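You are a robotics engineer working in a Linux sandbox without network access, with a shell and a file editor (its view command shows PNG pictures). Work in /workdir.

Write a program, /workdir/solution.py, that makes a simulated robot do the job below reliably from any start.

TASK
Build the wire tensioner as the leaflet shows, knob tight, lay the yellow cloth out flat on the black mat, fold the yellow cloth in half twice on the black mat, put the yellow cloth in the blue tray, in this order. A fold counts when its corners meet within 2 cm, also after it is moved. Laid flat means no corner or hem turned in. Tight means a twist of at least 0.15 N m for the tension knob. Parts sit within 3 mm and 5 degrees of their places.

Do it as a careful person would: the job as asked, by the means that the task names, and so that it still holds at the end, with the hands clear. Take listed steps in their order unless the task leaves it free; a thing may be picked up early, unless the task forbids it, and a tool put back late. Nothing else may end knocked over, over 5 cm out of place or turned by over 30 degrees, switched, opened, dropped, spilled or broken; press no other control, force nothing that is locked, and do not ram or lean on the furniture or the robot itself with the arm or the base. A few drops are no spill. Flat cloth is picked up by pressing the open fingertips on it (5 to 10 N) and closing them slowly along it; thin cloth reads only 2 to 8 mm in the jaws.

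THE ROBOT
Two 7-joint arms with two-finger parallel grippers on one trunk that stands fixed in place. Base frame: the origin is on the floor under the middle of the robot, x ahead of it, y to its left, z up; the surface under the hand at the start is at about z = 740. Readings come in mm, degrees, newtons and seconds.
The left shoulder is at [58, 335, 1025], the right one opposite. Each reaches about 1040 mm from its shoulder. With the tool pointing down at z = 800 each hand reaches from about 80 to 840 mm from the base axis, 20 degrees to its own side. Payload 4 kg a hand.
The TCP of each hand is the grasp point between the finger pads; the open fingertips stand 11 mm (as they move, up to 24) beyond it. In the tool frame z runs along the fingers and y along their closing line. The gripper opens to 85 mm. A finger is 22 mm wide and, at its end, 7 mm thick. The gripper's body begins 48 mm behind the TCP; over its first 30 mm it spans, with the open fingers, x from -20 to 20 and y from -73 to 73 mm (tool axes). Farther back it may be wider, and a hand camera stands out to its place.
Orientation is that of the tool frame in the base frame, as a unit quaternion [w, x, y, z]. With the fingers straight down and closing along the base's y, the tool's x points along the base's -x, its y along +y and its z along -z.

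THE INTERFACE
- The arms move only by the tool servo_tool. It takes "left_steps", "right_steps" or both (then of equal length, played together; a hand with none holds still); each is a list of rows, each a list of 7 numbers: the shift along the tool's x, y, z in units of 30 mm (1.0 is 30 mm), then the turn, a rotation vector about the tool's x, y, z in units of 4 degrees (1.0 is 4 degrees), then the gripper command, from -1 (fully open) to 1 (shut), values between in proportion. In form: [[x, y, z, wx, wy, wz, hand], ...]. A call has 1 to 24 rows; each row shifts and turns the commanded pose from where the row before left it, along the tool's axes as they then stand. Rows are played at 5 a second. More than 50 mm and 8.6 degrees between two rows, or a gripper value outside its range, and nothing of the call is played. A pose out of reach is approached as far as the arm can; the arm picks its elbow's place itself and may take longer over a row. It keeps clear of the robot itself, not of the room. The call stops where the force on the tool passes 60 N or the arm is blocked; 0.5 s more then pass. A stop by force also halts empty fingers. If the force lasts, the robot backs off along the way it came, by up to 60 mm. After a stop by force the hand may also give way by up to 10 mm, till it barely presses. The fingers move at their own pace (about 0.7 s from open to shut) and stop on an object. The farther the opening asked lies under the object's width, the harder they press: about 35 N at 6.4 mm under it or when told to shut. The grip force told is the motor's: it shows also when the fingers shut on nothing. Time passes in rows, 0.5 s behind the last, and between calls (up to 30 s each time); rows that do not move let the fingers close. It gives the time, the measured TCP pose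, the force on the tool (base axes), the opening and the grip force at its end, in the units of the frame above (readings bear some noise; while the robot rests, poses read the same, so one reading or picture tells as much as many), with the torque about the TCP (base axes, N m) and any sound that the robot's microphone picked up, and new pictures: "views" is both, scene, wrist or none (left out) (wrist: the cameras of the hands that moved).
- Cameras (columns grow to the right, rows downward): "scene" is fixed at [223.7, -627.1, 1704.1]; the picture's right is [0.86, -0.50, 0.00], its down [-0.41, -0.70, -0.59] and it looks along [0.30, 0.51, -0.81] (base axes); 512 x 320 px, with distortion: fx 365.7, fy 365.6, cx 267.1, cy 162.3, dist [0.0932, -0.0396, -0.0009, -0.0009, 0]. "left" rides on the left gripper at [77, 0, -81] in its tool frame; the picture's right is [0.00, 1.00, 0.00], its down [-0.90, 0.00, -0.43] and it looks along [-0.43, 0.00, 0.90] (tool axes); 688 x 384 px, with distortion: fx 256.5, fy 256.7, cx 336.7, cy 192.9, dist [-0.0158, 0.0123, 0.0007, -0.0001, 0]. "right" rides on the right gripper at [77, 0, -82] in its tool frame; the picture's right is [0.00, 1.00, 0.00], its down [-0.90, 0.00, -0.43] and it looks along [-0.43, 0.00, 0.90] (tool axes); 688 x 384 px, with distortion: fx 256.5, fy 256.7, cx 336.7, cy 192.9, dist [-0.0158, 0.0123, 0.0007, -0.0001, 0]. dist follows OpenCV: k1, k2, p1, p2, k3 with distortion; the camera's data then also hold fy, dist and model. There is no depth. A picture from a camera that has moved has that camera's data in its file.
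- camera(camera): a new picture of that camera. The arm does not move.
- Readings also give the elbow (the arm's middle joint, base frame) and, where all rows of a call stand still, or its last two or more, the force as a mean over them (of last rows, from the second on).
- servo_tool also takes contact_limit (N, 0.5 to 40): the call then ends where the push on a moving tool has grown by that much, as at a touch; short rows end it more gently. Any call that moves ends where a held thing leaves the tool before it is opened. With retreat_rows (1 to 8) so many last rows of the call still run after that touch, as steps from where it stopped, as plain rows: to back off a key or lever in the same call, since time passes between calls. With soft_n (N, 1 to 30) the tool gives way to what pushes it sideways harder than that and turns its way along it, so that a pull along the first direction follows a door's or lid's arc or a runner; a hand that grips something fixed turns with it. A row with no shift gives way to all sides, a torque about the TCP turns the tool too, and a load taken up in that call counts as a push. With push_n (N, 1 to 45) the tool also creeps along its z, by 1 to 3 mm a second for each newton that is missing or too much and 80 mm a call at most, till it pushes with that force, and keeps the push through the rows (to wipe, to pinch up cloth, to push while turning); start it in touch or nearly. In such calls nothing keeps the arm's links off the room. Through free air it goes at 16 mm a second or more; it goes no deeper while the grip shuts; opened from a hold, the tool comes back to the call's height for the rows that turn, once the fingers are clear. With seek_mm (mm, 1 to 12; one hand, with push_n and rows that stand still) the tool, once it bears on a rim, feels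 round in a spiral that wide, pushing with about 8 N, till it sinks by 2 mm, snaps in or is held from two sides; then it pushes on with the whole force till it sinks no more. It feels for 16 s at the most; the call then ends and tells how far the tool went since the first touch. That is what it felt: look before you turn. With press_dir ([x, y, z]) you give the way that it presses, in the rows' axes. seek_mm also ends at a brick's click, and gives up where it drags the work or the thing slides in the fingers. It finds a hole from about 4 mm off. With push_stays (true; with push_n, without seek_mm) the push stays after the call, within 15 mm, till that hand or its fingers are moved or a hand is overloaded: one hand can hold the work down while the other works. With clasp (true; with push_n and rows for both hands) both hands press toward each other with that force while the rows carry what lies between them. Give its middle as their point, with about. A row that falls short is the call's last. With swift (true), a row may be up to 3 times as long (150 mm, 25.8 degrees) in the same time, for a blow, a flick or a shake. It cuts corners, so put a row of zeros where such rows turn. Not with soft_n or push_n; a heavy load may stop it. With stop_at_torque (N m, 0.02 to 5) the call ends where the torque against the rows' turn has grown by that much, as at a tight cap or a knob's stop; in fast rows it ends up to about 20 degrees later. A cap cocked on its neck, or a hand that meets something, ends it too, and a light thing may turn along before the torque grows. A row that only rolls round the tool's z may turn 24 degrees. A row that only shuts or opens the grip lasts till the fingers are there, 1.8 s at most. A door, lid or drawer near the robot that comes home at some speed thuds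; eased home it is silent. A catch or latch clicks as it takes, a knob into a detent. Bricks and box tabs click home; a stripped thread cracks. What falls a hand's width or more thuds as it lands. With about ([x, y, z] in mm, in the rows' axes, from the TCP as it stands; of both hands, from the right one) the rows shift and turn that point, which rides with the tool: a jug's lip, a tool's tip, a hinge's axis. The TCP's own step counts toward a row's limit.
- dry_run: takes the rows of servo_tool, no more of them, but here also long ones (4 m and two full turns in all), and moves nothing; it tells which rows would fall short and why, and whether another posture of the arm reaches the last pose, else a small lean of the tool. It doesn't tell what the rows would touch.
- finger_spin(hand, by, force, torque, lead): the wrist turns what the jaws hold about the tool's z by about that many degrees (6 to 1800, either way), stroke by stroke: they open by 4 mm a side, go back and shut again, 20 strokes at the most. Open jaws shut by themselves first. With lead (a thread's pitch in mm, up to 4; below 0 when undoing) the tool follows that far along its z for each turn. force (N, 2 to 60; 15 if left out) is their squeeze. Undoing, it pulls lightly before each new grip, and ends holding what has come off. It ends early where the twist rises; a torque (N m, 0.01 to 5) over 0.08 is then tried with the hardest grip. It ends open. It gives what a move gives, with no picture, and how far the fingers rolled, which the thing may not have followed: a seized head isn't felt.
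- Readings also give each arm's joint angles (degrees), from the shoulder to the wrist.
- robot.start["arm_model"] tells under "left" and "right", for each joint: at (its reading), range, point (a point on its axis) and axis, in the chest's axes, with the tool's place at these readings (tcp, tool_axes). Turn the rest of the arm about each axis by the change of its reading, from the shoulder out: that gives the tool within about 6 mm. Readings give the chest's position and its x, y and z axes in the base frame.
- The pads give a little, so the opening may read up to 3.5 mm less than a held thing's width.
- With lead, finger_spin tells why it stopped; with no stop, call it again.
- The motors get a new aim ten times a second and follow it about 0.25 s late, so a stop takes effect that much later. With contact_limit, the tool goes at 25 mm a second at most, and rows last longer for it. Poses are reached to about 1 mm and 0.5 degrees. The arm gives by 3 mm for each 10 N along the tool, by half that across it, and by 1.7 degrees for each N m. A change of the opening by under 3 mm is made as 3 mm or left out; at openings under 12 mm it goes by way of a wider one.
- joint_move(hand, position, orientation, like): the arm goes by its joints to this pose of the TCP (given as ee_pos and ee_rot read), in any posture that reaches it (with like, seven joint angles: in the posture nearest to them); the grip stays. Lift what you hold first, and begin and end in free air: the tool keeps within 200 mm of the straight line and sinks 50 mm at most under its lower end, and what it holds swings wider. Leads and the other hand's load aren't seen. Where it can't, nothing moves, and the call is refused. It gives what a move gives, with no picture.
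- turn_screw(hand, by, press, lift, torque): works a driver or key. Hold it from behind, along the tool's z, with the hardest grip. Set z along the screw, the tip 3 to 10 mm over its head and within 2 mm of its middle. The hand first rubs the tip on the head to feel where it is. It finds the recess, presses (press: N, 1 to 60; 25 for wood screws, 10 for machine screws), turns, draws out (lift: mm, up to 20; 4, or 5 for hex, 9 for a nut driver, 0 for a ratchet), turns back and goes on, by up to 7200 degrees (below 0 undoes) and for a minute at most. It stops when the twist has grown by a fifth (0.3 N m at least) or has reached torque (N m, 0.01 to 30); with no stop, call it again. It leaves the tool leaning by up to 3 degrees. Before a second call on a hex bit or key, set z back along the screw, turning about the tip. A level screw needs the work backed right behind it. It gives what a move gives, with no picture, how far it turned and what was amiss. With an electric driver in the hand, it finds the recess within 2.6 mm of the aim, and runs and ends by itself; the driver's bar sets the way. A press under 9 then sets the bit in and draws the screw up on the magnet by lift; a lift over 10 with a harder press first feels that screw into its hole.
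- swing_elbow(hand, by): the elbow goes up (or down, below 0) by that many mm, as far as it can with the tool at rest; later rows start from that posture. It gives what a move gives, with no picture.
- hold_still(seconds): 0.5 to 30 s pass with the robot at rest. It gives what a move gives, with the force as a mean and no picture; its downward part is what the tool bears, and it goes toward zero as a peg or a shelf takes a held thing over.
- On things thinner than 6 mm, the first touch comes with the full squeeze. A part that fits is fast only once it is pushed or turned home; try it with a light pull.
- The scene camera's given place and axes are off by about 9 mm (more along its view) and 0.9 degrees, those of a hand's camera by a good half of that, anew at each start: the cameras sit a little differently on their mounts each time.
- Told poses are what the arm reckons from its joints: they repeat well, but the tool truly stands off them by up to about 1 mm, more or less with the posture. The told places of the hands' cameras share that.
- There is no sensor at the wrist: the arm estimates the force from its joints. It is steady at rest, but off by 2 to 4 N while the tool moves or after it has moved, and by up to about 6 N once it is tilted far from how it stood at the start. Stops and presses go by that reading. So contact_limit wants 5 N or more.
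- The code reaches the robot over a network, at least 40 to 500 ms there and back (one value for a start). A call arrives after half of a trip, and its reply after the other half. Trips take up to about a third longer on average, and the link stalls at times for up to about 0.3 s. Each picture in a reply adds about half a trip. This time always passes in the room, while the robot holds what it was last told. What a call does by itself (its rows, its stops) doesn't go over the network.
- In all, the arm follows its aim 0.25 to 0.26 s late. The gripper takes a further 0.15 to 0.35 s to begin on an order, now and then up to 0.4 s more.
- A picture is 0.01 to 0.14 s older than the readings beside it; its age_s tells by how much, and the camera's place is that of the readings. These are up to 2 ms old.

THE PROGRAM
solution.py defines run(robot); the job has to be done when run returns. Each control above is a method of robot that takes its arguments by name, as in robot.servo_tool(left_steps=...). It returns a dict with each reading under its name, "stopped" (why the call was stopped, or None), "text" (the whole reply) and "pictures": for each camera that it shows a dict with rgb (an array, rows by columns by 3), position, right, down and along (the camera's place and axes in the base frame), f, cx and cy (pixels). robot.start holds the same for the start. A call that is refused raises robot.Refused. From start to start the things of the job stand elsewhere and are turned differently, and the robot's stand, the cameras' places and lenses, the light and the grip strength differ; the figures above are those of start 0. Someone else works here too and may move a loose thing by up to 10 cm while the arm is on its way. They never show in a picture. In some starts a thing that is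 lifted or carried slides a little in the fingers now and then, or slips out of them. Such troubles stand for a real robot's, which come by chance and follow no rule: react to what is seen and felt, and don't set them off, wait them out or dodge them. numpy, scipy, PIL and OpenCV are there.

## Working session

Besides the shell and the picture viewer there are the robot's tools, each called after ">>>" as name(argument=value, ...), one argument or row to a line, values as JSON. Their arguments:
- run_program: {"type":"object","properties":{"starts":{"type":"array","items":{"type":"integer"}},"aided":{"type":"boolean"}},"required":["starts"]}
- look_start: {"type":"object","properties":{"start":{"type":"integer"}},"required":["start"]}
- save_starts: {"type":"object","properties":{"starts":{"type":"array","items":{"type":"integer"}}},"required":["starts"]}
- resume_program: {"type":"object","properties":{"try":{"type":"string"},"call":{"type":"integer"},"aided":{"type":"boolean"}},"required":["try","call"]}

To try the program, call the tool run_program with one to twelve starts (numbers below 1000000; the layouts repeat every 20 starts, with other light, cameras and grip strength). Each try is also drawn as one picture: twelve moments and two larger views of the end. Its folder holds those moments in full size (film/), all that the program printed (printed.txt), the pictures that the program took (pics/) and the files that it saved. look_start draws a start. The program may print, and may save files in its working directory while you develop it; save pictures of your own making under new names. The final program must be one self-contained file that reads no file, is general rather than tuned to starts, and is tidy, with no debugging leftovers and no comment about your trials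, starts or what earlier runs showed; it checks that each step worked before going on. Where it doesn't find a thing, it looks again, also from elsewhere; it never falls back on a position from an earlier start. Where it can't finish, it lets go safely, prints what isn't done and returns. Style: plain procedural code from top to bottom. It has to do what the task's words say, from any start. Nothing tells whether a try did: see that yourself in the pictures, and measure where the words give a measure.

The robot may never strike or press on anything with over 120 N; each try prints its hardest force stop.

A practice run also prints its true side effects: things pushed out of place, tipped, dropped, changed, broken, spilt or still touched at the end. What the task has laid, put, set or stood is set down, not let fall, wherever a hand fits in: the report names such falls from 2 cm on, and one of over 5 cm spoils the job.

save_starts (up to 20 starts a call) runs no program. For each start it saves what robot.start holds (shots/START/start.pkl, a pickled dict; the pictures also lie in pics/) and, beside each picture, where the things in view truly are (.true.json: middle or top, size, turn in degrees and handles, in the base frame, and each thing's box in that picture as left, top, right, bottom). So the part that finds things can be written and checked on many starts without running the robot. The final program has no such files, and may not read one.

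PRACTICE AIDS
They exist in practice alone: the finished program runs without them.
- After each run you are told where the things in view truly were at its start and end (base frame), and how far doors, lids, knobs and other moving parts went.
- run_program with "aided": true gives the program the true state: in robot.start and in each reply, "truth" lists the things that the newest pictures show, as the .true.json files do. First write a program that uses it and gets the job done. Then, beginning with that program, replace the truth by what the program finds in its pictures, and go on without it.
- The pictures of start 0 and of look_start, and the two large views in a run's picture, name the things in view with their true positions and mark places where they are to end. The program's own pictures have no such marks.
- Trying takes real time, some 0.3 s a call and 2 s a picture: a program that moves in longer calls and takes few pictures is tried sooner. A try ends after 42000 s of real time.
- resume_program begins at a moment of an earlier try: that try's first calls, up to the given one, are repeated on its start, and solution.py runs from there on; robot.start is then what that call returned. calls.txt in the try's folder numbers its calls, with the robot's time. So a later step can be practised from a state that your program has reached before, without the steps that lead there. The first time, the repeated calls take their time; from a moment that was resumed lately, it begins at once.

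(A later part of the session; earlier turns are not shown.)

```bash
cd /workdir/dev; sed -n 288,315p p6_handling.py; python3 ep.py 110 | cut -c1-330
```

```text
        if abs(turn) < 115 and all(fitted.values()):
            return {"pinches": fitted, "turn": turn, "way": way, "middle": middle, "depth": depth, "ridges": ridges}
    return None


def pair_poses(middle, half, turn, height, yaws, level=False, lean=(0.0, 0.0)):
    """Poses for both hands, half this far to either side of a middle; unturned, the left one lies toward +y."""
    return {hand: tip_pose(hand, middle + half * heading(turn + 90 * SIDE[hand]), height, yaws[hand] + turn, level, lean) for hand in HANDS}


def held_pair():
    """The middle between both hands' fingertips, half their distance, how far the pair is turned, and their yaws if it were not."""
    left, right = map(fingertips, HANDS)
    turn = wrap(bearing(left - right) - 90)
    return (left + right) / 2, distance(left, right) / 2, turn, {hand: arm[hand]["pose"][3] - turn for hand in HANDS}


def lift_pair(goal, goal_turn, height, taut):
    """Raise the cloth between both hands and bring it, hanging free, over the goal. Returns whether they still hold it.

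    If it slips from one hand before it has left the mat, the other lays it back."""
    middle, half, turn, yaws = held_pair()
    via = (middle + world["mat"]["middle"]) / 2 if distance(middle, goal) > 150 else middle
    count, lying = int(abs(goal_turn - turn) // 25) + 1, pair_poses(middle, half, turn, 6, yaws)
    half += taut
    stations = [pair_poses((middle + via) / 2, half, turn, 0.45 * height, yaws), pair_poses(via, half, turn, height, yaws)]
    for share in np.arange(1, count + 1) / count:
        stations.append(pair_poses(via + share * (goal - via), half, turn + share * (goal_turn - turn), height, yaws))
12 B f 60 H(0:57,1:57) 97 P 100 R(0:57,1:56) 98 <e3 in12 z0> 98 <e3 in12 z0> P 100 <e3 in13 z0> 100  FLAT 243
12 T 26 T(1:60) 37 T(2:28) 28 T(2:17) 36 T(0:56) 44 D(0:22,2:57) 41 T(0:21) 41 D(0:22,2:58) 42 H(3:26,2:60) 61 H(0:57,1:59) 95 <e3 in37 z0> 97 R(1:56,2:58) 92 H(0:59,3:72) 76 R(1:56,2:71) 84 R(0:60,3:28) 93 <e3 in32 z0> P 98 <e3 in33 z0> 97 <e3 in10 z0> P 100 <e3 in11 z0> 99 R(1:55,2:56) 96 H(0:58,3:60) 79 R(1:20,2:65) 76 T(0:59
13 B f 58 D(0:55,2:18) 53 H(0:22,1:60) 94 R(2:57,1:58) 99 P 100  FLAT 154
13 F 29 T(0:27) 26 T(0:123) 24 T(0:62) 48 D(0:23,2:31) 51 H(3:59,2:26) 81 R(0:55,3:53) 85 R(1:45,2:54) 96 <e1 in0 z15> <e3 in-0 z10> 97 P 100 <e1 in-0 z18> 100 <e1 in0 z18> 100 <e1 in0 z18> 100 <e1 in0 z18> 100 <e1 in-0 z18> 100 <e1 in0 z18> P 100 <e1 in1 z18> R(0:59,3:59) 97 <e1 in0 z17> 98 P 100  FLAT 531
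13 F 27 T(1:88) 35 T(2:2) 34 T(0:50) 37 T(3:131) 40 T(1:28) 41 D(0:36,2:53) 45 H(0:26,1:36) 69 H(2:53,3:60) 83 H(3:43,0:71) 79 H(2:61,3:62) 80 H(1:61,0:31) 79 T(0:71) 48 D(0:25,2:55) 50 T(2:56) 41 D(2:45,0:20) 43 T(0:24) 45 D(0:25,2:59) 53 T(2:52) 44 D(2:38,0:29) 41 T(2:27) 37 D(2:20,0:25) 43 T(2:5) 36 D(2:27,0:61) 51 H(3:51,0:5
14 B f 56 H(0:56,1:60) 88 P 90 P 96 R(3:56,0:56) 96 P 100 P 100  FLAT 167
14 T 26 T(3:65) 43 T(1:56) 54 D(1:55,3:118) 58 H(0:59,2:47) 91 P 91 P 93 R(1:54,2:56) 92 P 99 P 100  FLAT 216
14 F 29 T(3:92) 48 D(3:54,1:49) 57 H(0:61,1:33) 76 R(1:29,2:12) 81 R(0:52,3:48) 100 <e3 in1 z16> 100 P 100 P 100  FLAT 233
14 T 27 T(2:51) 40 T(0:30) 37 T(0:58) 36 T(3:21) 33 T(0:55) 43 D(1:15,3:52) 45 H(2:57,3:58) 93 <e1 in24 z0> 96 R(2:60,3:53) 97 <e1 in12 z0> 100 <e1 in1 z0> R(0:56,3:58) 99 <e1 in1 z2> H(1:63,2:59) 93 P 96 P 96 R(0:56,1:55) 99 P 100  FLAT 491
15 B f 57 T(0:57) 41 D(0:30,2:54) 46 H(0:24,1:61) 71 H(1:58,2:58) 85 P 95 P 94 R(0:53,3:59) 85 P 87 P 97 R(1:58,2:58) 98 P 100  FLAT 296
15 T 26 T(2:62) 42 T(2:58) 41 D(3:56,0:28) 53 H(0:42,1:58) 70 H(2:55,1:59) 66 H(0:28,1:56) 78 R(2:78,1:59) 89 P 91 P 97 R(3:58,0:56) 99 P 100  FLAT 330
15 F 28 T(3:36) 36 T(0:30) 36 T(2:53) 51 D(3:43,1:57) 45 H(0:51,1:57) 69 H(2:57,1:58) 62 H(0:57,1:57) 84 R(1:54,2:58) 87 P 96 <e3 in1 z0> <e1 in6 z10> 96 <e3 in1 z0> P 99 R(0:57,3:57) 99  FLAT 466
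15 F 28 T(1:30) 36 T(2:73) 38 T(0:52) 46 T(2:31) 35 D(2:26,0:26) 36 36 D(2:31,0:30)  TROUBLE 253
17 B f 61 H(0:57,1:60) 92 <e2 in1 z0> 92 <e2 in0 z1> P 96 <e2 in1 z1> P 100 R(3:56,2:57) 95 P 100 P 100  FLAT 210
17 T 25 T(1:60) 40 T(2:8) 35 T(2:57) 38 H(3:68,1:40) 43 T(2:62) 39 D(2:15,0:24) 55 H(1:13,0:29) 87 H(3:59,0:29) 83 H(3:95,0:29) 77 H(2:20,3:33) 72 T(2:40) 48 D(2:37,0:31) 49 H(2:22,3:58) 62 D(2:16,0:27) 51 H(1:54,0:32) 89 <e1 in14 z0> 90 <e1 in14 z0> P 92 <e1 in14 z0> P 98 <e1 in12 z0> 100  FLAT 729
17 F 26 T(3:20) 35 T(0:36) 30 T(2:49) 44 D(2:20,0:56) 44 T(0:55) 51 D(0:26,2:24) 44 H(3:1,2:22) 83 R(0:57,3:39) 99 <e1 in8 z15> <e3 in13 z0> 99 <e3 in13 z0> P 100 <e3 in13 z0> P  TROUBLE 404
18 B f 60 H(0:58,1:60) 99 P 100 <e3 in12 z0> 100 <e3 in12 z0> 100  FLAT 164
18 T 25 T(1:66) 29 T(0:57) 41 D(0:23,2:79) 53 H(1:61,2:60) 84 P 95 P 100  FLAT 164
18 F 25 T(2:91) 41 H(3:59,0:60) 89 R(3:59,0:57) 96 P 100  FLAT 112
18 T 26 T(3:62) 38 T(2:14) 41 T(3:44) 42 T(3:44) 42 T(0:39) 45 T(2:41) 41 D(2:11,0:59) 48 H(1:59,0:21) 71 H(1:58,2:58) 89 P 92 P 96 R(0:55,3:55) 87 R(1:56,2:57) 93 P 100 P 100  FLAT 387
18 F 82 R(0:58,3:59) 98 P 100  FLAT 47
18 F 28 T(3:89) 47 D(2:47,0:56) 56 H(2:57,0:61) 50 T(1:71) 37 T(3:59) 28 T(1:58) 43 T(2:22) 40 D(2:14,0:59)  TROUBLE 279
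19 B f 48 T(0:56) 44 D(0:22,2:55) 51 H(3:59,2:56) 79 R(3:59,0:57) 100 P 100  FLAT 186
19 T 28 T(1:58) 47 T(1:147) 42 T(2:54) 34 D(2:2,0:83) 58 H(3:49,0:57) 91 <e1 in26 z6> 93 <e1 in19 z0> P 93 <e1 in26 z4> P 92 <e1 in28 z4> 94 R(2:25,3:55) 89 H(1:60,0:59) 95 <e1 in25 z6> 97 <e1 in24 z8> P 100 <e1 in24 z5> P 100 <e1 in19 z0> 55 T(2:58) 41 D(2:42,0:38) 52 T(2:39) 40 D(2:51,0:29) 50 H(1:52,0:32) 72 H(1:41,2:53) 85 P
20 B f 64 H(0:57,1:59) 63 H(0:57,1:59) 99 <e3 in11 z0> 99 <e3 in12 z0> P 100 <e3 in12 z0> P 100 <e3 in9 z0> 100  FLAT 257
20 T 25 T(1:65) 26 T(0:57) 50 D(0:56,2:56) 52 H(0:31,1:59) 73 H(0:26,1:58) 75 H(0:31,1:56) 76 R(2:57,1:58) 98 <e3 in16 z0> 100 <e3 in20 z1> P 100 <e3 in15 z0> 100  FLAT 361
20 T 26 T(0:55) 44 T(1:58) 48 D(1:32,3:59) 47 H(1:50,0:59) 92 P 99 P 100  FLAT 167
20 F 28 T(2:36) 29 T(1:82) 37 T(2:58) 38 T(1:55) 49 D(0:52,2:23) 49 H(3:59,2:27) 89 <e1 in23 z16> 92 P 100  FLAT 304
21 B f 54 T(0:59) 53 D(0:36,2:57) 53 H(0:28,1:58) 76 H(3:46,2:57) 72 H(1:55,2:59) 90 R(0:57,1:56) 93 <e3 in28 z2> 100 <e3 in29 z1> R(2:55,1:59) 97 <e3 in25 z0> 99 H(3:71,0:56) 87 P 92 <e3 in40 z2> 96 R(0:56,1:58) 96 <e3 in30 z0> R(1:56,2:58) 97 <e3 in28 z0> 100 H(0:57,3:73) 83 T(1:60) 65 H(2:72,3:47) 68 H(0:22,3:43) 90 <e1 in12 
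22 B f 55 T(0:57) 37 D(0:20,2:53) 55 H(0:28,1:61) 75 R(2:55,1:60) 97 P 100  FLAT 170
22 F 28 T(3:32) 24 T(0:65) 20 T(0:6) 22 T(1:34) 37 D(2:27,0:63) 42 H(2:23,1:59) 84 R(0:56,1:60) 99  FLAT 247
22 T 27 T(3:66) T(3:91) 46 H(2:141,1:130) 49 H(3:58,0:58) 96 P 100 P 100  FLAT 160
22 T 27 T(1:61) 45 T(1:146) 35 T(2:30) 42 D(2:42,0:58) 48 H(1:60,0:26) 85 R(2:37,3:24) 80 R(1:57,0:59) 100 P 100 <e3 in-2 z8>  FLAT 242
23 B f 53 H(0:56,1:61) 95 P 98 P 99 R(3:39,2:56) 95 P 97 P 100  FLAT 163
23 T 27 T(1:65) 47 T(3:57) 56 T(1:100) 36 T(3:58) 49 T(0:108) 33 T(2:26) 50 T(1:69) 47 T(3:57) 49 T(3:45) 49 T(0:34) 42 T(0:58) 48 D(0:45,2:54) 52 H(3:57,2:23) 37 T(0:53) 31 T(2:21) 45 D(2:13,0:31) 44 H(1:28,0:30) 81 R(2:56,3:38) 87 H(3:40,0:57) 82 H(2:61,1:61) 41 T(0:51) 38 T(3:71) 31 T(3:43) 43 T(3:35) 50 D(3:39,1:54) 43 H(0:5
```

```bash
cd /workdir/dev; grep -v "pinched\|VIEW\|taut\|drawn\|span" ../runs/110_start123/log.txt | awk -F'[][|]' '$2>950' | cut -c1-170 | head -120
```

```text
[956|1660|s150] flat? [143.3  21.9 210.3 -29.5] False 1.8 0.536 [np.float64(3.3), np.float64(4.6), np.float64(1.8), np.float64(3.7)]
[956|1660|s150] choice 0.54 0 0.06 False None
[984|1709|s152] flat? [ 35.  242.3  64.4 158. ] False 8.7 0.328 [np.float64(3.0), np.float64(2.7), np.float64(0.9), np.float64(2.0), np.float64(0.2)]
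[984|1710|s152] choice 0.33 0 0.16 False None
[1015|1765|s154] flat? [171.   57.7  68.9 121.4] False 4.2 0.481 [np.float64(4.1), np.float64(0.8), np.float64(3.1), np.float64(1.2)]
[1015|1765|s154] choice 0.48 0 0.12 False None
[1043|1823|s156] flat? [ 72.1 244.4  32.7 159.2] False 10.1 0.299 [np.float64(2.0), np.float64(1.5), np.float64(0.4), np.float64(11.5)]
[1043|1823|s156] choice 0.3 0 0.04 False None
[1072|1874|s158] flat? [-58.1 257.3 -70.4 264.8] False 0.4 0.461 [np.float64(3.3), np.float64(2.4), np.float64(12.8), np.float64(0.6)]
[1072|1874|s158] choice 0.46 0 0.25 False None
[1103|1934|s160] flat? [ 94.8 178.2  36.8 117.1] False 40.7 0.464 [np.float64(6.7), np.float64(4.5), np.float64(5.7)]
[1103|1934|s160] choice 0.46 0 0.2 False None
[1135|1985|s162] flat? [-26.2 265.1 -54.2 256.4] False 0.2 0.458 [np.float64(3.4), np.float64(3.8)]
[1135|1985|s162] choice 0.46 0 None False None
[1162|2032|s164] flat? [ 53.3 247.7 -35.3 147. ] False -0.0 0.46 [np.float64(1.3), np.float64(4.5), np.float64(3.7)]
[1162|2032|s164] choice 0.46 0 0.09 False None
[1192|2090|s166] flat? [139.7 107.3  79.9 141.1] True 9.7 0.395 [np.float64(4.4), np.float64(4.5), np.float64(5.2), np.float64(3.0)]
[1192|2090|s166] choice 0.39 0 0.13 False None
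[1224|2143|s168] flat? [209.6 -27.1 267.9 -82.3] False 3.8 0.455 [np.float64(3.3), np.float64(2.2), np.float64(1.1)]
[1224|2143|s168] choice 0.46 0 0.06 True (False, 42, np.float64(1.0), 240, False)
[1251|2199|s170] flat? [ 67.2 -70.4  97.3 203.7] False 22.9 0.489 [np.float64(0.2), np.float64(3.6), np.float64(1.7), np.float64(7.2)]
[1251|2199|s170] choice 0.49 0 0.05 False (True, -40, np.float64(-1.0), 340.0, False)
[1267|2228|s170] short [(array([ 805.,  145., 1116.,  178.,   -7.,  -27.]), array([ 808.,  144., 1105.,  178.,   -7.,  -26.]), array([ 15.,  51.,   6.,  22.,  -6.,  80., 
[1283|2268|s172] flat? [ 30.9 252.2  78.3  98.8] False 36.0 0.345 [np.float64(17.0), np.float64(10.8), np.float64(0.5), np.float64(0.6), np.float64(0.2)]
[1283|2268|s172] choice 0.34 1 0.08 False None
[1311|2325|s174] flat? [ 99.3 137.6  70.7 264.4] False 6.9 0.297 [np.float64(9.1), np.float64(2.8), np.float64(10.7), np.float64(0.9), np.float64(3.1)]
[1311|2325|s174] choice 0.3 0 0.13 False None
[1340|2371|s176] flat? [161.  166.1 -36.6  72.4] False 36.3 0.402 [np.float64(0.2), np.float64(2.1), np.float64(2.4), np.float64(10.2), np.float64(11.8)]
[1340|2371|s176] choice 0.4 0 0.23 True (False, 61, np.float64(1.0), 240, False)
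[1369|2438|s178] flat? [161.7 -53.9 114.5 140.2] False 24.4 0.43 [np.float64(1.5), np.float64(10.1), np.float64(7.9)]
[1369|2438|s178] choice 0.43 0 0.19 False (True, -40, np.float64(-1.0), 340.0, False)
[1400|2517|s180] flat? [26.4 73.5 35.9 51.4] False 15.0 0.769 [np.float64(12.0), np.float64(2.1), np.float64(3.2), np.float64(1.6)]
[1400|2517|s180] choice 0.77 0 0.19 False (True, 84, np.float64(-1.0), 340.0, True)
[1418|2556|s180] short [(array([ 807.,  211., 1070.,  256.,   -4.,  -22.]), array([ 805.,  205., 1061.,  256.,   -4.,  -21.]), array([  9.,  53.,  -2.,  25.,   1.,  81., 
[1437|2600|s182] true open 0.87 top 20 short [47, 53, 32, 59]
[1437|2600|s182] flat? [38.  11.5 46.5 13.7] False 10.6 0.851 [np.float64(1.1), np.float64(3.9), np.float64(4.5)]
[1437|2600|s182] choice 0.85 0 0.28 False (True, -78, np.float64(-1.0), 340.0, False)
[1470|2681|s184] flat? [63.3 29.3 51.9 31. ] False 21.4 0.795 [np.float64(3.0), np.float64(0.8), np.float64(1.6), np.float64(1.5), np.float64(3.8)]
[1470|2681|s184] choice 0.8 1 0.24 False (True, -1, np.float64(1.0), 340.0, False)
[1487|2715|s184] !! stopped in row 11 (right hand): the held thing left the tool; the commanded pose is now the measured one
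[1510|2766|s186] flat? [  6.9 216.8  58.4 193.9] False 13.5 0.386 [np.float64(3.4), np.float64(1.6), np.float64(2.9), np.float64(3.6), np.float64(0.5)]
[1510|2767|s186] choice 0.39 2 0.09 False None
[1538|2812|s188] flat? [100.7  56.  232.6 -17.8] True 43.4 0.35 [np.float64(2.9), np.float64(0.2), np.float64(2.0), np.float64(0.6), np.float64(3.1)]
[1538|2813|s188] choice 0.35 0 0.38 False None
[1569|2872|s190] flat? [130.8 202.5 114.9 181.1] False 28.0 0.291 [np.float64(10.2), np.float64(2.7), np.float64(3.0), np.float64(0.5), np.float64(4.5)]
[1569|2872|s190] choice 0.29 0 0.07 False None
[1601|2933|s192] flat? [264.7 -16.8 262.1  -3.4] False -0.0 0.412 [np.float64(3.7)]
[1601|2933|s192] choice 0.41 0 None False None
[1628|2990|s194] flat? [175.3  19.2 268.5 -28.3] False 0.1 0.471 [np.float64(5.7), np.float64(4.2)]
[1628|2990|s194] choice 0.47 0 None True (False, 43, np.float64(1.0), 240, False)
[1654|3056|s196] flat? [ 77.1 -21.6 196.3 105.3] False 22.0 0.417 [np.float64(3.3), np.float64(3.7), np.float64(5.6), np.float64(5.3), np.float64(1.9)]
[1654|3057|s196] choice 0.42 1 0.11 False (True, -52, np.float64(-1.0), 340.0, False)
[1688|3141|s198] flat? [ -3.5 128.6   2.  103. ] False 33.0 0.65 [np.float64(1.3), np.float64(2.0), np.float64(2.7), np.float64(0.6)]
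[1688|3141|s198] choice 0.65 0 0.25 False (True, -86, np.float64(-1.0), 300.0, False)
[1721|3234|s200] flat? [132.4   4.7  92.3  30.1] False 29.2 0.633 [np.float64(2.7), np.float64(3.5), np.float64(37.1)]
[1721|3234|s200] choice 0.63 1 0.02 False None
[1746|3280|s202] flat? [173.4  19.3 268.2 -15.9] False 4.6 0.358 [np.float64(0.3), np.float64(8.8), np.float64(1.7)]
[1746|3280|s202] choice 0.36 0 0.05 True (False, 52, np.float64(1.0), 240, False)
[1774|3349|s204] flat? [217.6  16.8  36.4  31.5] True 34.3 0.438 [np.float64(0.8), np.float64(0.3), np.float64(0.9), np.float64(4.5), np.float64(3.9)]
[1774|3349|s204] choice 0.44 0 0.38 False (True, 69, np.float64(-1.0), 340.0, False)
[1804|3434|s206] true open 0.85 top 31 short [47, 16, 64, 45]
[1804|3434|s206] flat? [15.7 68.4  9.5 47.9] False 31.8 0.819 [np.float64(4.2), np.float64(1.2), np.float64(12.9)]
[1804|3434|s206] choice 0.82 0 0.35 False (True, 88, np.float64(1.0), 300.0, True)
[1839|3510|s208] true open 0.93 top 20 short [38, 8, 40, 26]
[1839|3510|s208] flat? [36.6  8.2 32.4  7.5] False 21.8 0.897 [np.float64(2.9), np.float64(2.7), np.float64(3.5)]
[1842|3512|s210] corner 1 own 1 missing 2.6 in -1 z 0
[1845|3514|s211] corner 3 own 3 missing 5.8 in 17 z 0
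[1845|3515|s212] flat? [36.6  8.2 32.4  7.5] False 21.8 0.897 [np.float64(2.9), np.float64(2.7), np.float64(3.5)]
[1845|3515|s212] choice 0.9 0 0.41 False (True, 85, np.float64(1.0), 340.0, True)
[1881|3599|s214] true open 0.94 top 16 short [38, 7, 35, 27]
[1881|3599|s214] flat? [12.4 37.4  6.9 25.9] False 33.5 0.907 [np.float64(1.5), np.float64(4.1), np.float64(4.0), np.float64(3.3)]
[1881|3599|s214] flat? [12.4 37.4  6.9 25.9] False 33.5 0.907 [np.float64(1.5), np.float64(4.1), np.float64(4.0), np.float64(3.3)]
[1881|3599|s214] choice 0.91 1 0.35 False (True, -1, np.float64(-1.0), 340.0, False)
[1911|3661|s216] true open 0.92 top 23 short [18, 5, 71, 29]
[1911|3661|s216] flat? [ 0.4 17.6  4.2 64.7] False 19.5 0.902 [np.float64(1.6), np.float64(4.4), np.float64(4.2), np.float64(2.0)]
[1914|3663|s217] corner 2 own 1 missing 1.5 in -1 z 0
[1917|3666|s220] corner 0 own 3 missing 9.3 in 24 z 11
[1917|3666|s220] flat? [ 0.4 17.6  4.2 64.7] False 19.5 0.902 [np.float64(1.6), np.float64(4.4), np.float64(4.2), np.float64(2.0)]
[1917|3666|s220] choice 0.9 2 0.83 False (True, 1, np.float64(1.0), 340.0, True)
[1945|3735|s222] true open 0.95 top 17 short [27, 6, 7, 14]
[1945|3735|s222] flat? [14.5 28.3  5.3  7.9] True 28.8 0.922 [np.float64(0.4), np.float64(3.6), np.float64(2.5), np.float64(3.0)]
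[1945|3735|s222] flat? [14.5 28.3  5.3  7.9] True 28.8 0.922 [np.float64(0.4), np.float64(3.6), np.float64(2.5), np.float64(3.0)]
[1945|3735|s222] pull [np.False_, np.True_]
[1959|3755|s224] true open 0.99 top 17 short [16, 1, 9, 3]
[1959|3755|s224] flat? [ 3.6 16.6  0.3 10. ] True 22.8 0.954 [np.float64(0.4), np.float64(4.6), np.float64(3.9), np.float64(2.7)]
[1959|3755|s224] flat? [ 3.6 16.6  0.3 10. ] True 22.8 0.954 [np.float64(0.4), np.float64(4.6), np.float64(3.9), np.float64(2.7)]
[1959|3755|s224] pull [np.False_]
[1970|3771|s226] true open 1.00 top 17 short [15, -1, 0, 1]
[1970|3771|s226] flat? [-0.1 16.6 -2.5  1.5] True 25.4 0.966 [np.float64(2.6), np.float64(3.9), np.float64(4.3), np.float64(3.4)]
[1970|3771|s226] flat? [-0.1 16.6 -2.5  1.5] True 25.4 0.966 [np.float64(2.6), np.float64(3.9), np.float64(4.3), np.float64(3.4)]
[1970|3771|s226] choice 0.97 0 0.82 False (True, 0, np.float64(-1.0), 340.0, True)
[1999|3845|s228] true open 0.95 top 17 short [15, 4, 8, 11]
[1999|3845|s228] flat? [ 9.1 15.   2.6  9.3] True 27.1 0.925 [np.float64(2.3), np.float64(3.6), np.float64(3.8), np.float64(2.6)]
[1999|3845|s228] flat? [ 9.1 15.   2.6  9.3] True 27.1 0.925 [np.float64(2.3), np.float64(3.6), np.float64(3.8), np.float64(2.6)]
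[1999|3845|s228] pull [np.True_, np.False_]
[2009|3859|s230] true open 0.99 top 17 short [15, 0, -1, 1]
[2009|3859|s230] flat? [-1.6 14.6 -1.   1.2] True 27.0 0.965 [np.float64(2.7), np.float64(3.7), np.float64(3.8), np.float64(2.9)]
[2009|3859|s230] flat? [-1.6 14.6 -1.   1.2] True 27.0 0.965 [np.float64(2.7), np.float64(3.7), np.float64(3.8), np.float64(2.9)]
[2009|3859|s230] pull [np.True_]
[2023|3878|s232] true open 1.00 top 17 short [14, 3, 2, 0]
[2023|3878|s232] flat? [ 0.2 15.4  2.7  4.1] True 24.3 0.957 [np.float64(3.4), np.float64(4.6), np.float64(4.0), np.float64(3.4)]
[2023|3878|s232] flat? [ 0.2 15.4  2.7  4.1] True 24.3 0.957 [np.float64(3.4), np.float64(4.6), np.float64(4.0), np.float64(3.4)]
[2023|3878|s232] choice 0.96 1 0.83 False (True, -2, np.float64(1.0), 340.0, True)
[2054|3947|s234] true open 0.94 top 17 short [20, 13, 0, 15]
[2054|3947|s234] flat? [14.4 20.  12.9  1.5] True 24.3 0.926 [np.float64(3.0), np.float64(4.1), np.float64(4.6), np.float64(3.5)]
[2054|3947|s234] flat? [14.4 20.  12.9  1.5] True 24.3 0.926 [np.float64(3.0), np.float64(4.1), np.float64(4.6), np.float64(3.5)]
[2054|3947|s234] pull [np.False_, np.True_]
[2069|3967|s236] true open 0.98 top 17 short [14, 4, 1, 3]
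[2069|3967|s236] flat? [ 2.9 14.9  4.3  2.5] True 20.7 0.959 [np.float64(2.9), np.float64(4.0), np.float64(5.2), np.float64(3.0)]
[2069|3967|s236] flat? [ 2.9 14.9  4.3  2.5] True 20.7 0.959 [np.float64(2.9), np.float64(4.0), np.float64(5.2), np.float64(3.0)]
[2069|3967|s236] pull [np.False_]
[2080|3983|s238] true open 1.00 top 17 short [15, 1, -3, 1]
[2080|3983|s238] flat? [-0.6 13.3 -0.9 -1.7] True 25.0 0.972 [np.float64(3.2), np.float64(3.8), np.float64(4.4), np.float64(2.9)]
[2080|3983|s238] flat? [-0.6 13.3 -0.9 -1.7] True 25.0 0.972 [np.float64(3.2), np.float64(3.8), np.float64(4.4), np.float64(2.9)]
[2080|3983|s238] choice 0.97 2 0.81 False (True, 0, np.float64(-1.0), 340.0, True)
[2106|4035|s240] true open 0.94 top 17 short [16, 4, 10, 17]
[2106|4035|s240] flat? [14.5 15.6  2.5 10.3] True 27.2 0.912 [np.float64(3.0), np.float64(4.2), np.float64(4.2), np.float64(2.6)]
[2106|4035|s240] flat? [14.5 15.6  2.5 10.3] True 27.2 0.912 [np.float64(3.0), np.float64(4.2), np.float64(4.2), np.float64(2.6)]
[2106|4035|s240] pull [np.True_, np.False_]
[2117|4048|s242] true open 0.97 top 17 short [15, -1, 6, 2]
```

```bash
cd /workdir/dev; cat vw2.py | head -30; python3 vw2.py 6 300 110_start123:146-226
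```

```text
# vw2.py cols size RUN:first-last[:filter] ...
exec(open('/workdir/dev/off.py').read())
cols=int(sys.argv[1]); S=int(sys.argv[2]); ims=[]
for spec in sys.argv[3:]:
  run,rng,*only=spec.split(':'); a,b=map(int,rng.split('-'))
  F=[f for f in sorted(glob.glob(f'/workdir/runs/{run}/s[0-9]*.png')) if a<=int(os.path.basename(f)[1:4])<=b and (not only or any(o in os.path.basename(f) for o in only))]
  k=0
  while k<len(F):
    f=F[k]
    if 'l_look_at_mat' in f and k+1<len(F):
        ims.append(fused([load(f,True),load(F[k+1],True)],half=250,scale=500/(S-1))[0][:S,:S]); k+=2; continue
    im=cv2.imread(f); h,w=im.shape[:2]; im=cv2.resize(im[:,(w-h)//2:(w+h)//2],(S,S),interpolation=cv2.INTER_AREA)
    cv2.putText(im,run.split('start')[-1]+' '+os.path.basename(f)[:-4],(3,14),0,0.5,(0,255,255),1); ims.append(im); k+=1
mont(ims,'/workdir/tmp/m.png',cols)
```

View /workdir/tmp/m.png

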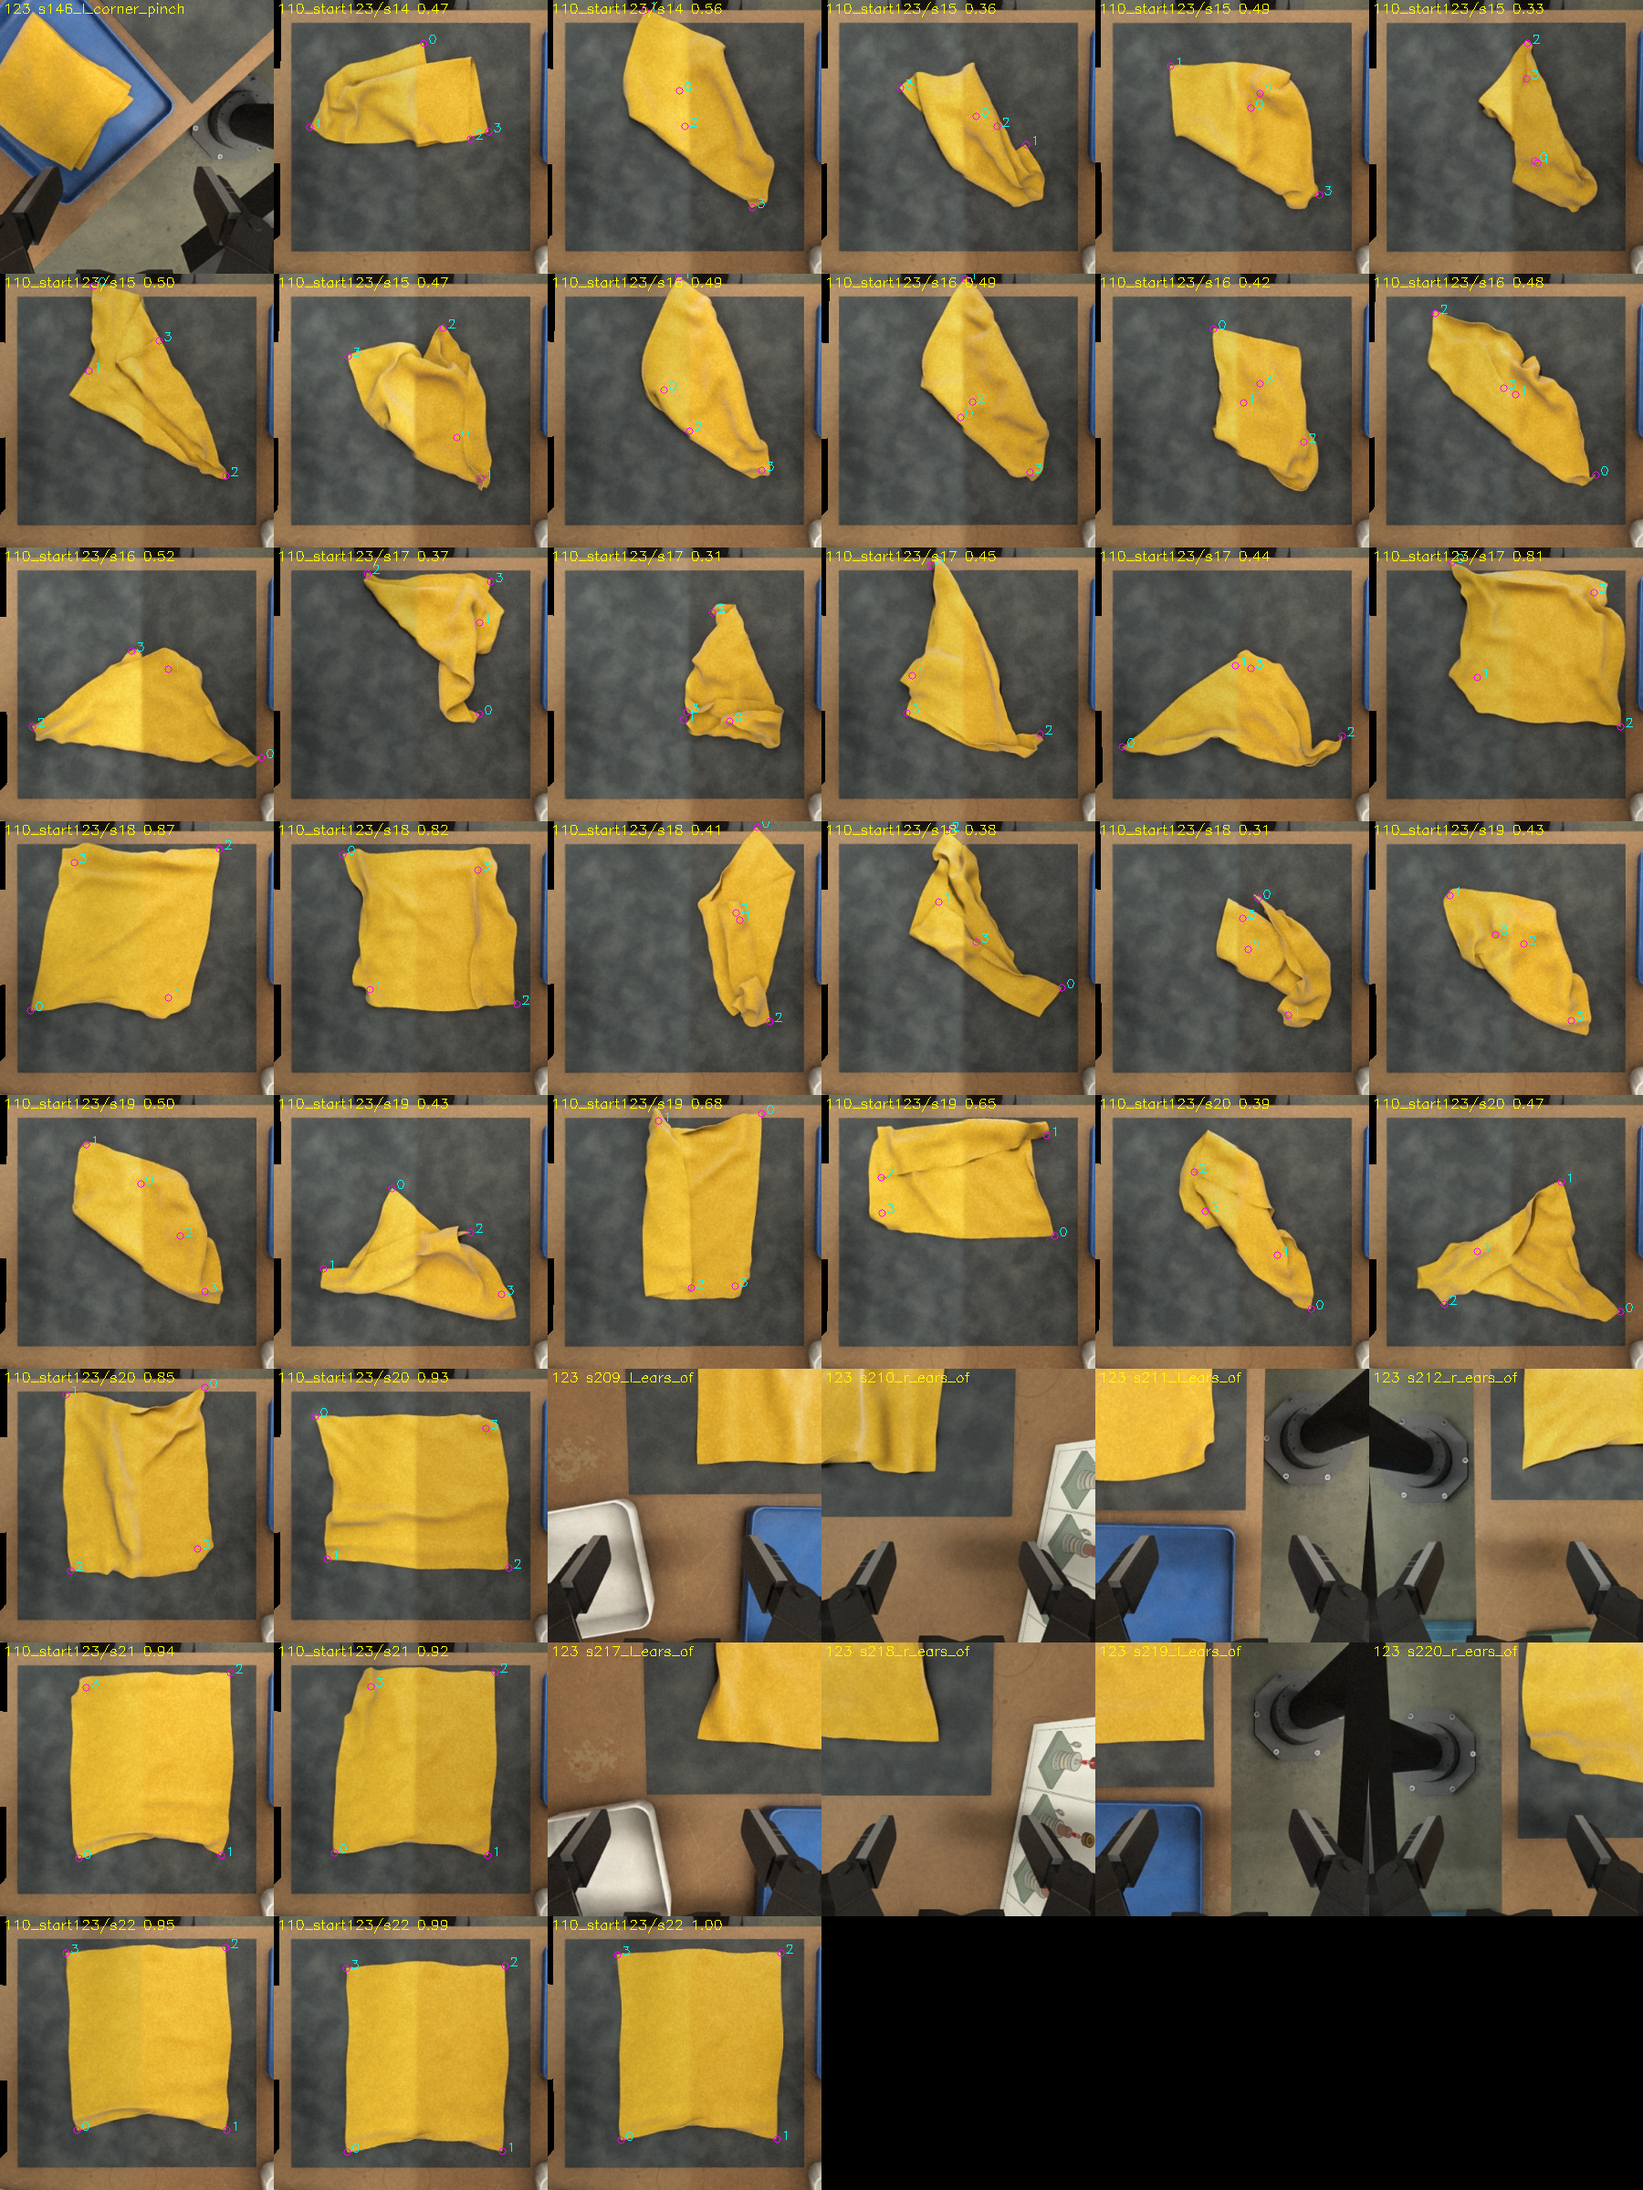

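```bash
cd /workdir/dev; sed -n 272,291p p6_handling.py; cat off.py | head -50; python3 at.py 110 | cut -c1-260
```

```text
    mat = world["mat"]
    play = np.maximum((mat["sides"] - (depth, width)) / 2 - 16, 0)
    wanted = (min(mat["middle"][0] + way * (150 - depth / 2), 560), max(mat["middle"][1] + 15, 30))
    return np.clip(wanted, mat["middle"] - play, mat["middle"] + play)


def plan_spread(pinches, inward, depth, ridges=False):
    """Share two pinches out between the hands, so that the cloth, which lies inward of them, can be laid along x; or None.

    With ridges, the pinches gather the cloth along the direction in which it is laid."""
    for first, second in sorted((pinches, pinches[::-1]), key=lambda pair: -pair[0]["at"][1]):
        turn = wrap(90 - bearing(first["at"] - second["at"]))
        way = -np.sign(heading(bearing(inward) + turn)[0])
        middle = cloth_middle(depth, LONG_SIDE + SHORT_SIDE - depth, way) if depth >= SHORT_SIDE else cloth_middle(360, 400, 0)
        fitted = {hand: fit_hand(hand, pinch, turn, middle + (way * (depth / 2 - 30), 150 * SIDE[hand]))
                  for hand, pinch in zip(HANDS, (first, second))}
        if abs(turn) < 115 and all(fitted.values()):
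            return {"pinches": fitted, "turn": turn, "way": way, "middle": middle, "depth": depth, "ridges": ridges}
    return None

# offline helpers: exec(open('/workdir/dev/off.py').read())
import glob, pickle, os, sys, time
sys.path.insert(0,'/workdir/dev')
for _f in sorted(glob.glob('/workdir/dev/p[0-9]*.py')): exec(compile(open(_f).read(),_f,'exec'))
from mont import mont
np.set_printoptions(precision=2, suppress=True, linewidth=200)
def log(*a): print(*a)
def load(f, state=False):
    f=f[:-4]; d=pickle.load(open(f+'.pkl','rb')); p=d['pic']; p['rgb']=np.ascontiguousarray(cv2.imread(f+'.png')[...,::-1]); p['truth']=d['truth']; p['file']=f
    if state: arm.update(d['arm']); world.update(d['world'])
    return p
def pics(run, pat, state=False): return [load(f,state) for f in sorted(glob.glob(f'/workdir/runs/{run}/s[0-9]*{pat}*.png'))]
def bgr(a): return np.ascontiguousarray(np.clip(a,0,255).astype(np.uint8)[...,::-1])
import json
def start_pic(i,h='right'):
    s=pickle.load(open(f'/workdir/shots/{i}/start.pkl','rb')); p=dict(s['pictures'][h]); p.update(hand=h,gap=85.,file=f'shots/{i}')
    T={}
    for x in json.load(open(f'/workdir/shots/{i}/pics/000_{h}.true.json'))['things']: T.setdefault(x['name'],[]).append(x)
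    p['truth']=T; return p
def calib(r):
    for h in HANDS: arm[h]['mount']=np.zeros(6)
    world['mat']=find_mat(pics(r,'wide'))
    for h in HANDS: arm[h]['mount']=fit_mount(pics(r,h[0]+'_cal')+pics(r,h[0]+'_wide'))[0]
def fused(P, z=742.5, half=290, scale=1.0):
    c=world['mat']['middle']; out=0; tot=0
    for p in P:
        rgb,v,o=top_view(p,c,half,z,scale); g=o+scale*np.moveaxis(np.indices(v.shape),0,-1)
        w=v*np.exp(-np.linalg.norm(g-p['position'][:2],axis=-1)/3).astype(np.float64); out=out+rgb*w[...,None]; tot=tot+w
    im=bgr(out/(tot[...,None]+1e-300))
    T=[p['truth']['yellow cloth'][0] for p in P if 'yellow cloth' in p['truth']]
    if T:
        for i,k in enumerate(T[-1]['own_corners']):
            q=((np.array(k[:2])-o)/scale)[::-1].round().astype(int); cv2.circle(im,tuple(map(int,q)),4,(255,0,255),1); cv2.putText(im,str(i),(int(q[0])+5,int(q[1])),0,0.45,(255,255,0),1)
        cv2.putText(im,P[0]['file'].split('runs/')[1][:16]+' %.2f'%T[-1]['lies_open'],(3,14),0,0.5,(0,255,255),1)
    return im,o
110:112 s109 F1(2,-6,3,1) F2=18[[0,-5,1],[-4,13,0],[-6,1,3]] PAT17 MET18/18 TY=19[[-2,-4,2],[0,16,0],[-4,7,3]] MET19/19
110:113 s82 F1(-1,2,2,1) F2=38[[0,1,2],[2,14,1],[-22,4,30]] PAT38 PAT68 MET30/37
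110:113 s194 F1(4,5,-1,9) F2=22[[5,3,1],[1,16,1],[9,-5,3]] MET22/24
110:114 s87 F1(-2,2,2,2) F2=13[[-3,2,1],[-9,5,8],[-9,-3,9]] MET13/14 TY=13[[-2,1,2],[-4,11,6],[-7,6,7]] MET13/15
110:114 s152 F1(3,8,0,11) F2=23[[8,7,2],[0,-11,2],[4,-16,5]] MET23/25
110:114 s201 F1(2,1,8,2) F2=16[[3,1,2],[-1,5,2],[-9,6,11]] PAT17 MET15/19 TY=31[[5,1,3],[11,29,-3],[4,19,4]] MET31/21
110:114 s309 F1(-5,-5,2,-1) F2=17[[-2,-4,2],[-5,10,8],[-6,-7,12]] PAT19 PAT19 MET17/19 TY=17[[-1,-5,1],[6,8,5],[-1,-7,8]] MET17/16 DONE
110:115 s92 F1(1,1,4,0) F2=15[[2,0,2],[-1,0,15],[-2,-9,12]] PAT16 PAT54 MET9/8 TY=10[[4,1,2],[6,2,8],[4,2,9]] MET10/13
110:115 s169 F1(-2,1,1,1) F2=24[[-2,0,2],[-12,11,18],[-7,-9,11]] PAT41 PAT19 MET19/21
110:115 s242 F1(1,1,6,-1) F2=23[[1,2,1],[3,12,5],[-4,-4,20]] PAT25 MET23/26
110:117 s100 F1(-1,-3,1,-2) F2=15[[-1,-4,2],[-3,10,0],[-10,-3,5]] PAT17 PAT17 MET16/18 TY=18[[-2,-5,3],[2,13,0],[-3,6,5]] MET18/18
110:117 s215 F1(3,3,0,0) F2=43[[3,2,2],[-7,14,15],[-15,-22,33]] MET43/55
110:118 s100 F1(-2,-3,4,-2) F2=13[[-4,-4,2],[-6,3,11],[-5,-1,10]] MET13/15 TY=11[[-5,-4,2],[-4,7,1],[-4,3,3]] MET11/14
110:118 s159 F1(0,1,5,-2) F2=60[[1,1,3],[-1,-42,43],[-4,-46,35]]
110:118 s192 F1(-2,0,-2,5) F2=18[[-4,-2,2],[-8,-1,6],[-7,-11,12]] PAT18 MET14/15 TY=12[[-3,-2,2],[-2,-3,3],[-6,-8,7]] MET12/12
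110:118 s272 slip FAIL:first_fold F1(-194,-1,-283,14)
110:118 s284 F1(3,9,2,13) F2=21[[7,8,2],[3,-12,5],[4,-13,7]] PAT21 MET23/26
110:119 s83 F1(4,11,8,5) F2=19[[4,9,3],[2,15,3],[-3,19,2]] MET19/19 TY=21[[4,6,5],[8,16,2],[3,20,3]] MET21/19
110:120 s112 F1(0,-4,2,-3) F2=10[[0,-5,1],[3,-3,3],[0,-9,5]] MET10/11 TY=8[[-3,-2,2],[1,0,3],[1,5,4]] MET8/10
110:120 s199 F1(-1,0,3,2) F2=20[[-1,-1,2],[0,3,7],[-13,-3,15]] PAT18 MET12/14 TY=18[[8,4,1],[15,10,2],[8,3,4]] MET18/11
110:120 s261 F1(6,4,2,1) F2=26[[3,5,2],[1,3,3],[2,-12,22]] PAT27 PAT24 MET22/24
110:120 s316 F1(1,2,-4,13) F2=22[[1,3,2],[4,-16,-3],[7,-18,2]] PAT30 PAT28 MET23/150 
110:121 s311 F1(-1,1,7,1) F2=13[[2,1,2],[0,9,1],[-7,-1,5]] MET13/14 TY=19[[3,-1,2],[8,17,-1],[0,8,3]] MET19/15 DONE
110:122 s80 F1(4,1,0,-1) F2=24[[2,-1,2],[-2,14,10],[-1,-9,5]] MET24/24
110:122 s122 F1(1,6,0,10) F2=11[[2,5,1],[1,0,3],[3,-3,9]] MET11/12 TY=13[[3,-2,1],[4,-3,2],[7,-8,8]] MET13/11 slip
110:122 s181 F1(0,-10,-4,-7) F2=10[[-2,-9,-1],[0,-6,3],[4,-9,1]] MET10/10 TY=10[[-6,-4,-1],[-2,0,7],[2,-3,2]] MET10/12
110:122 s242 F1(4,8,0,10) F2=12[[4,7,1],[-2,0,3],[-4,-1,7]] MET12/14 TY=12[[6,6,0],[0,3,3],[-3,2,7]] MET12/11 DONE
110:123 s82
110:123 s98 F1(1,2,7,0) F2=40[[2,0,1],[-8,10,3],[-11,-16,33]] PAT60 MET16/19 TY=19[[3,0,2],[0,17,7],[-2,6,4]] MET19/20
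```

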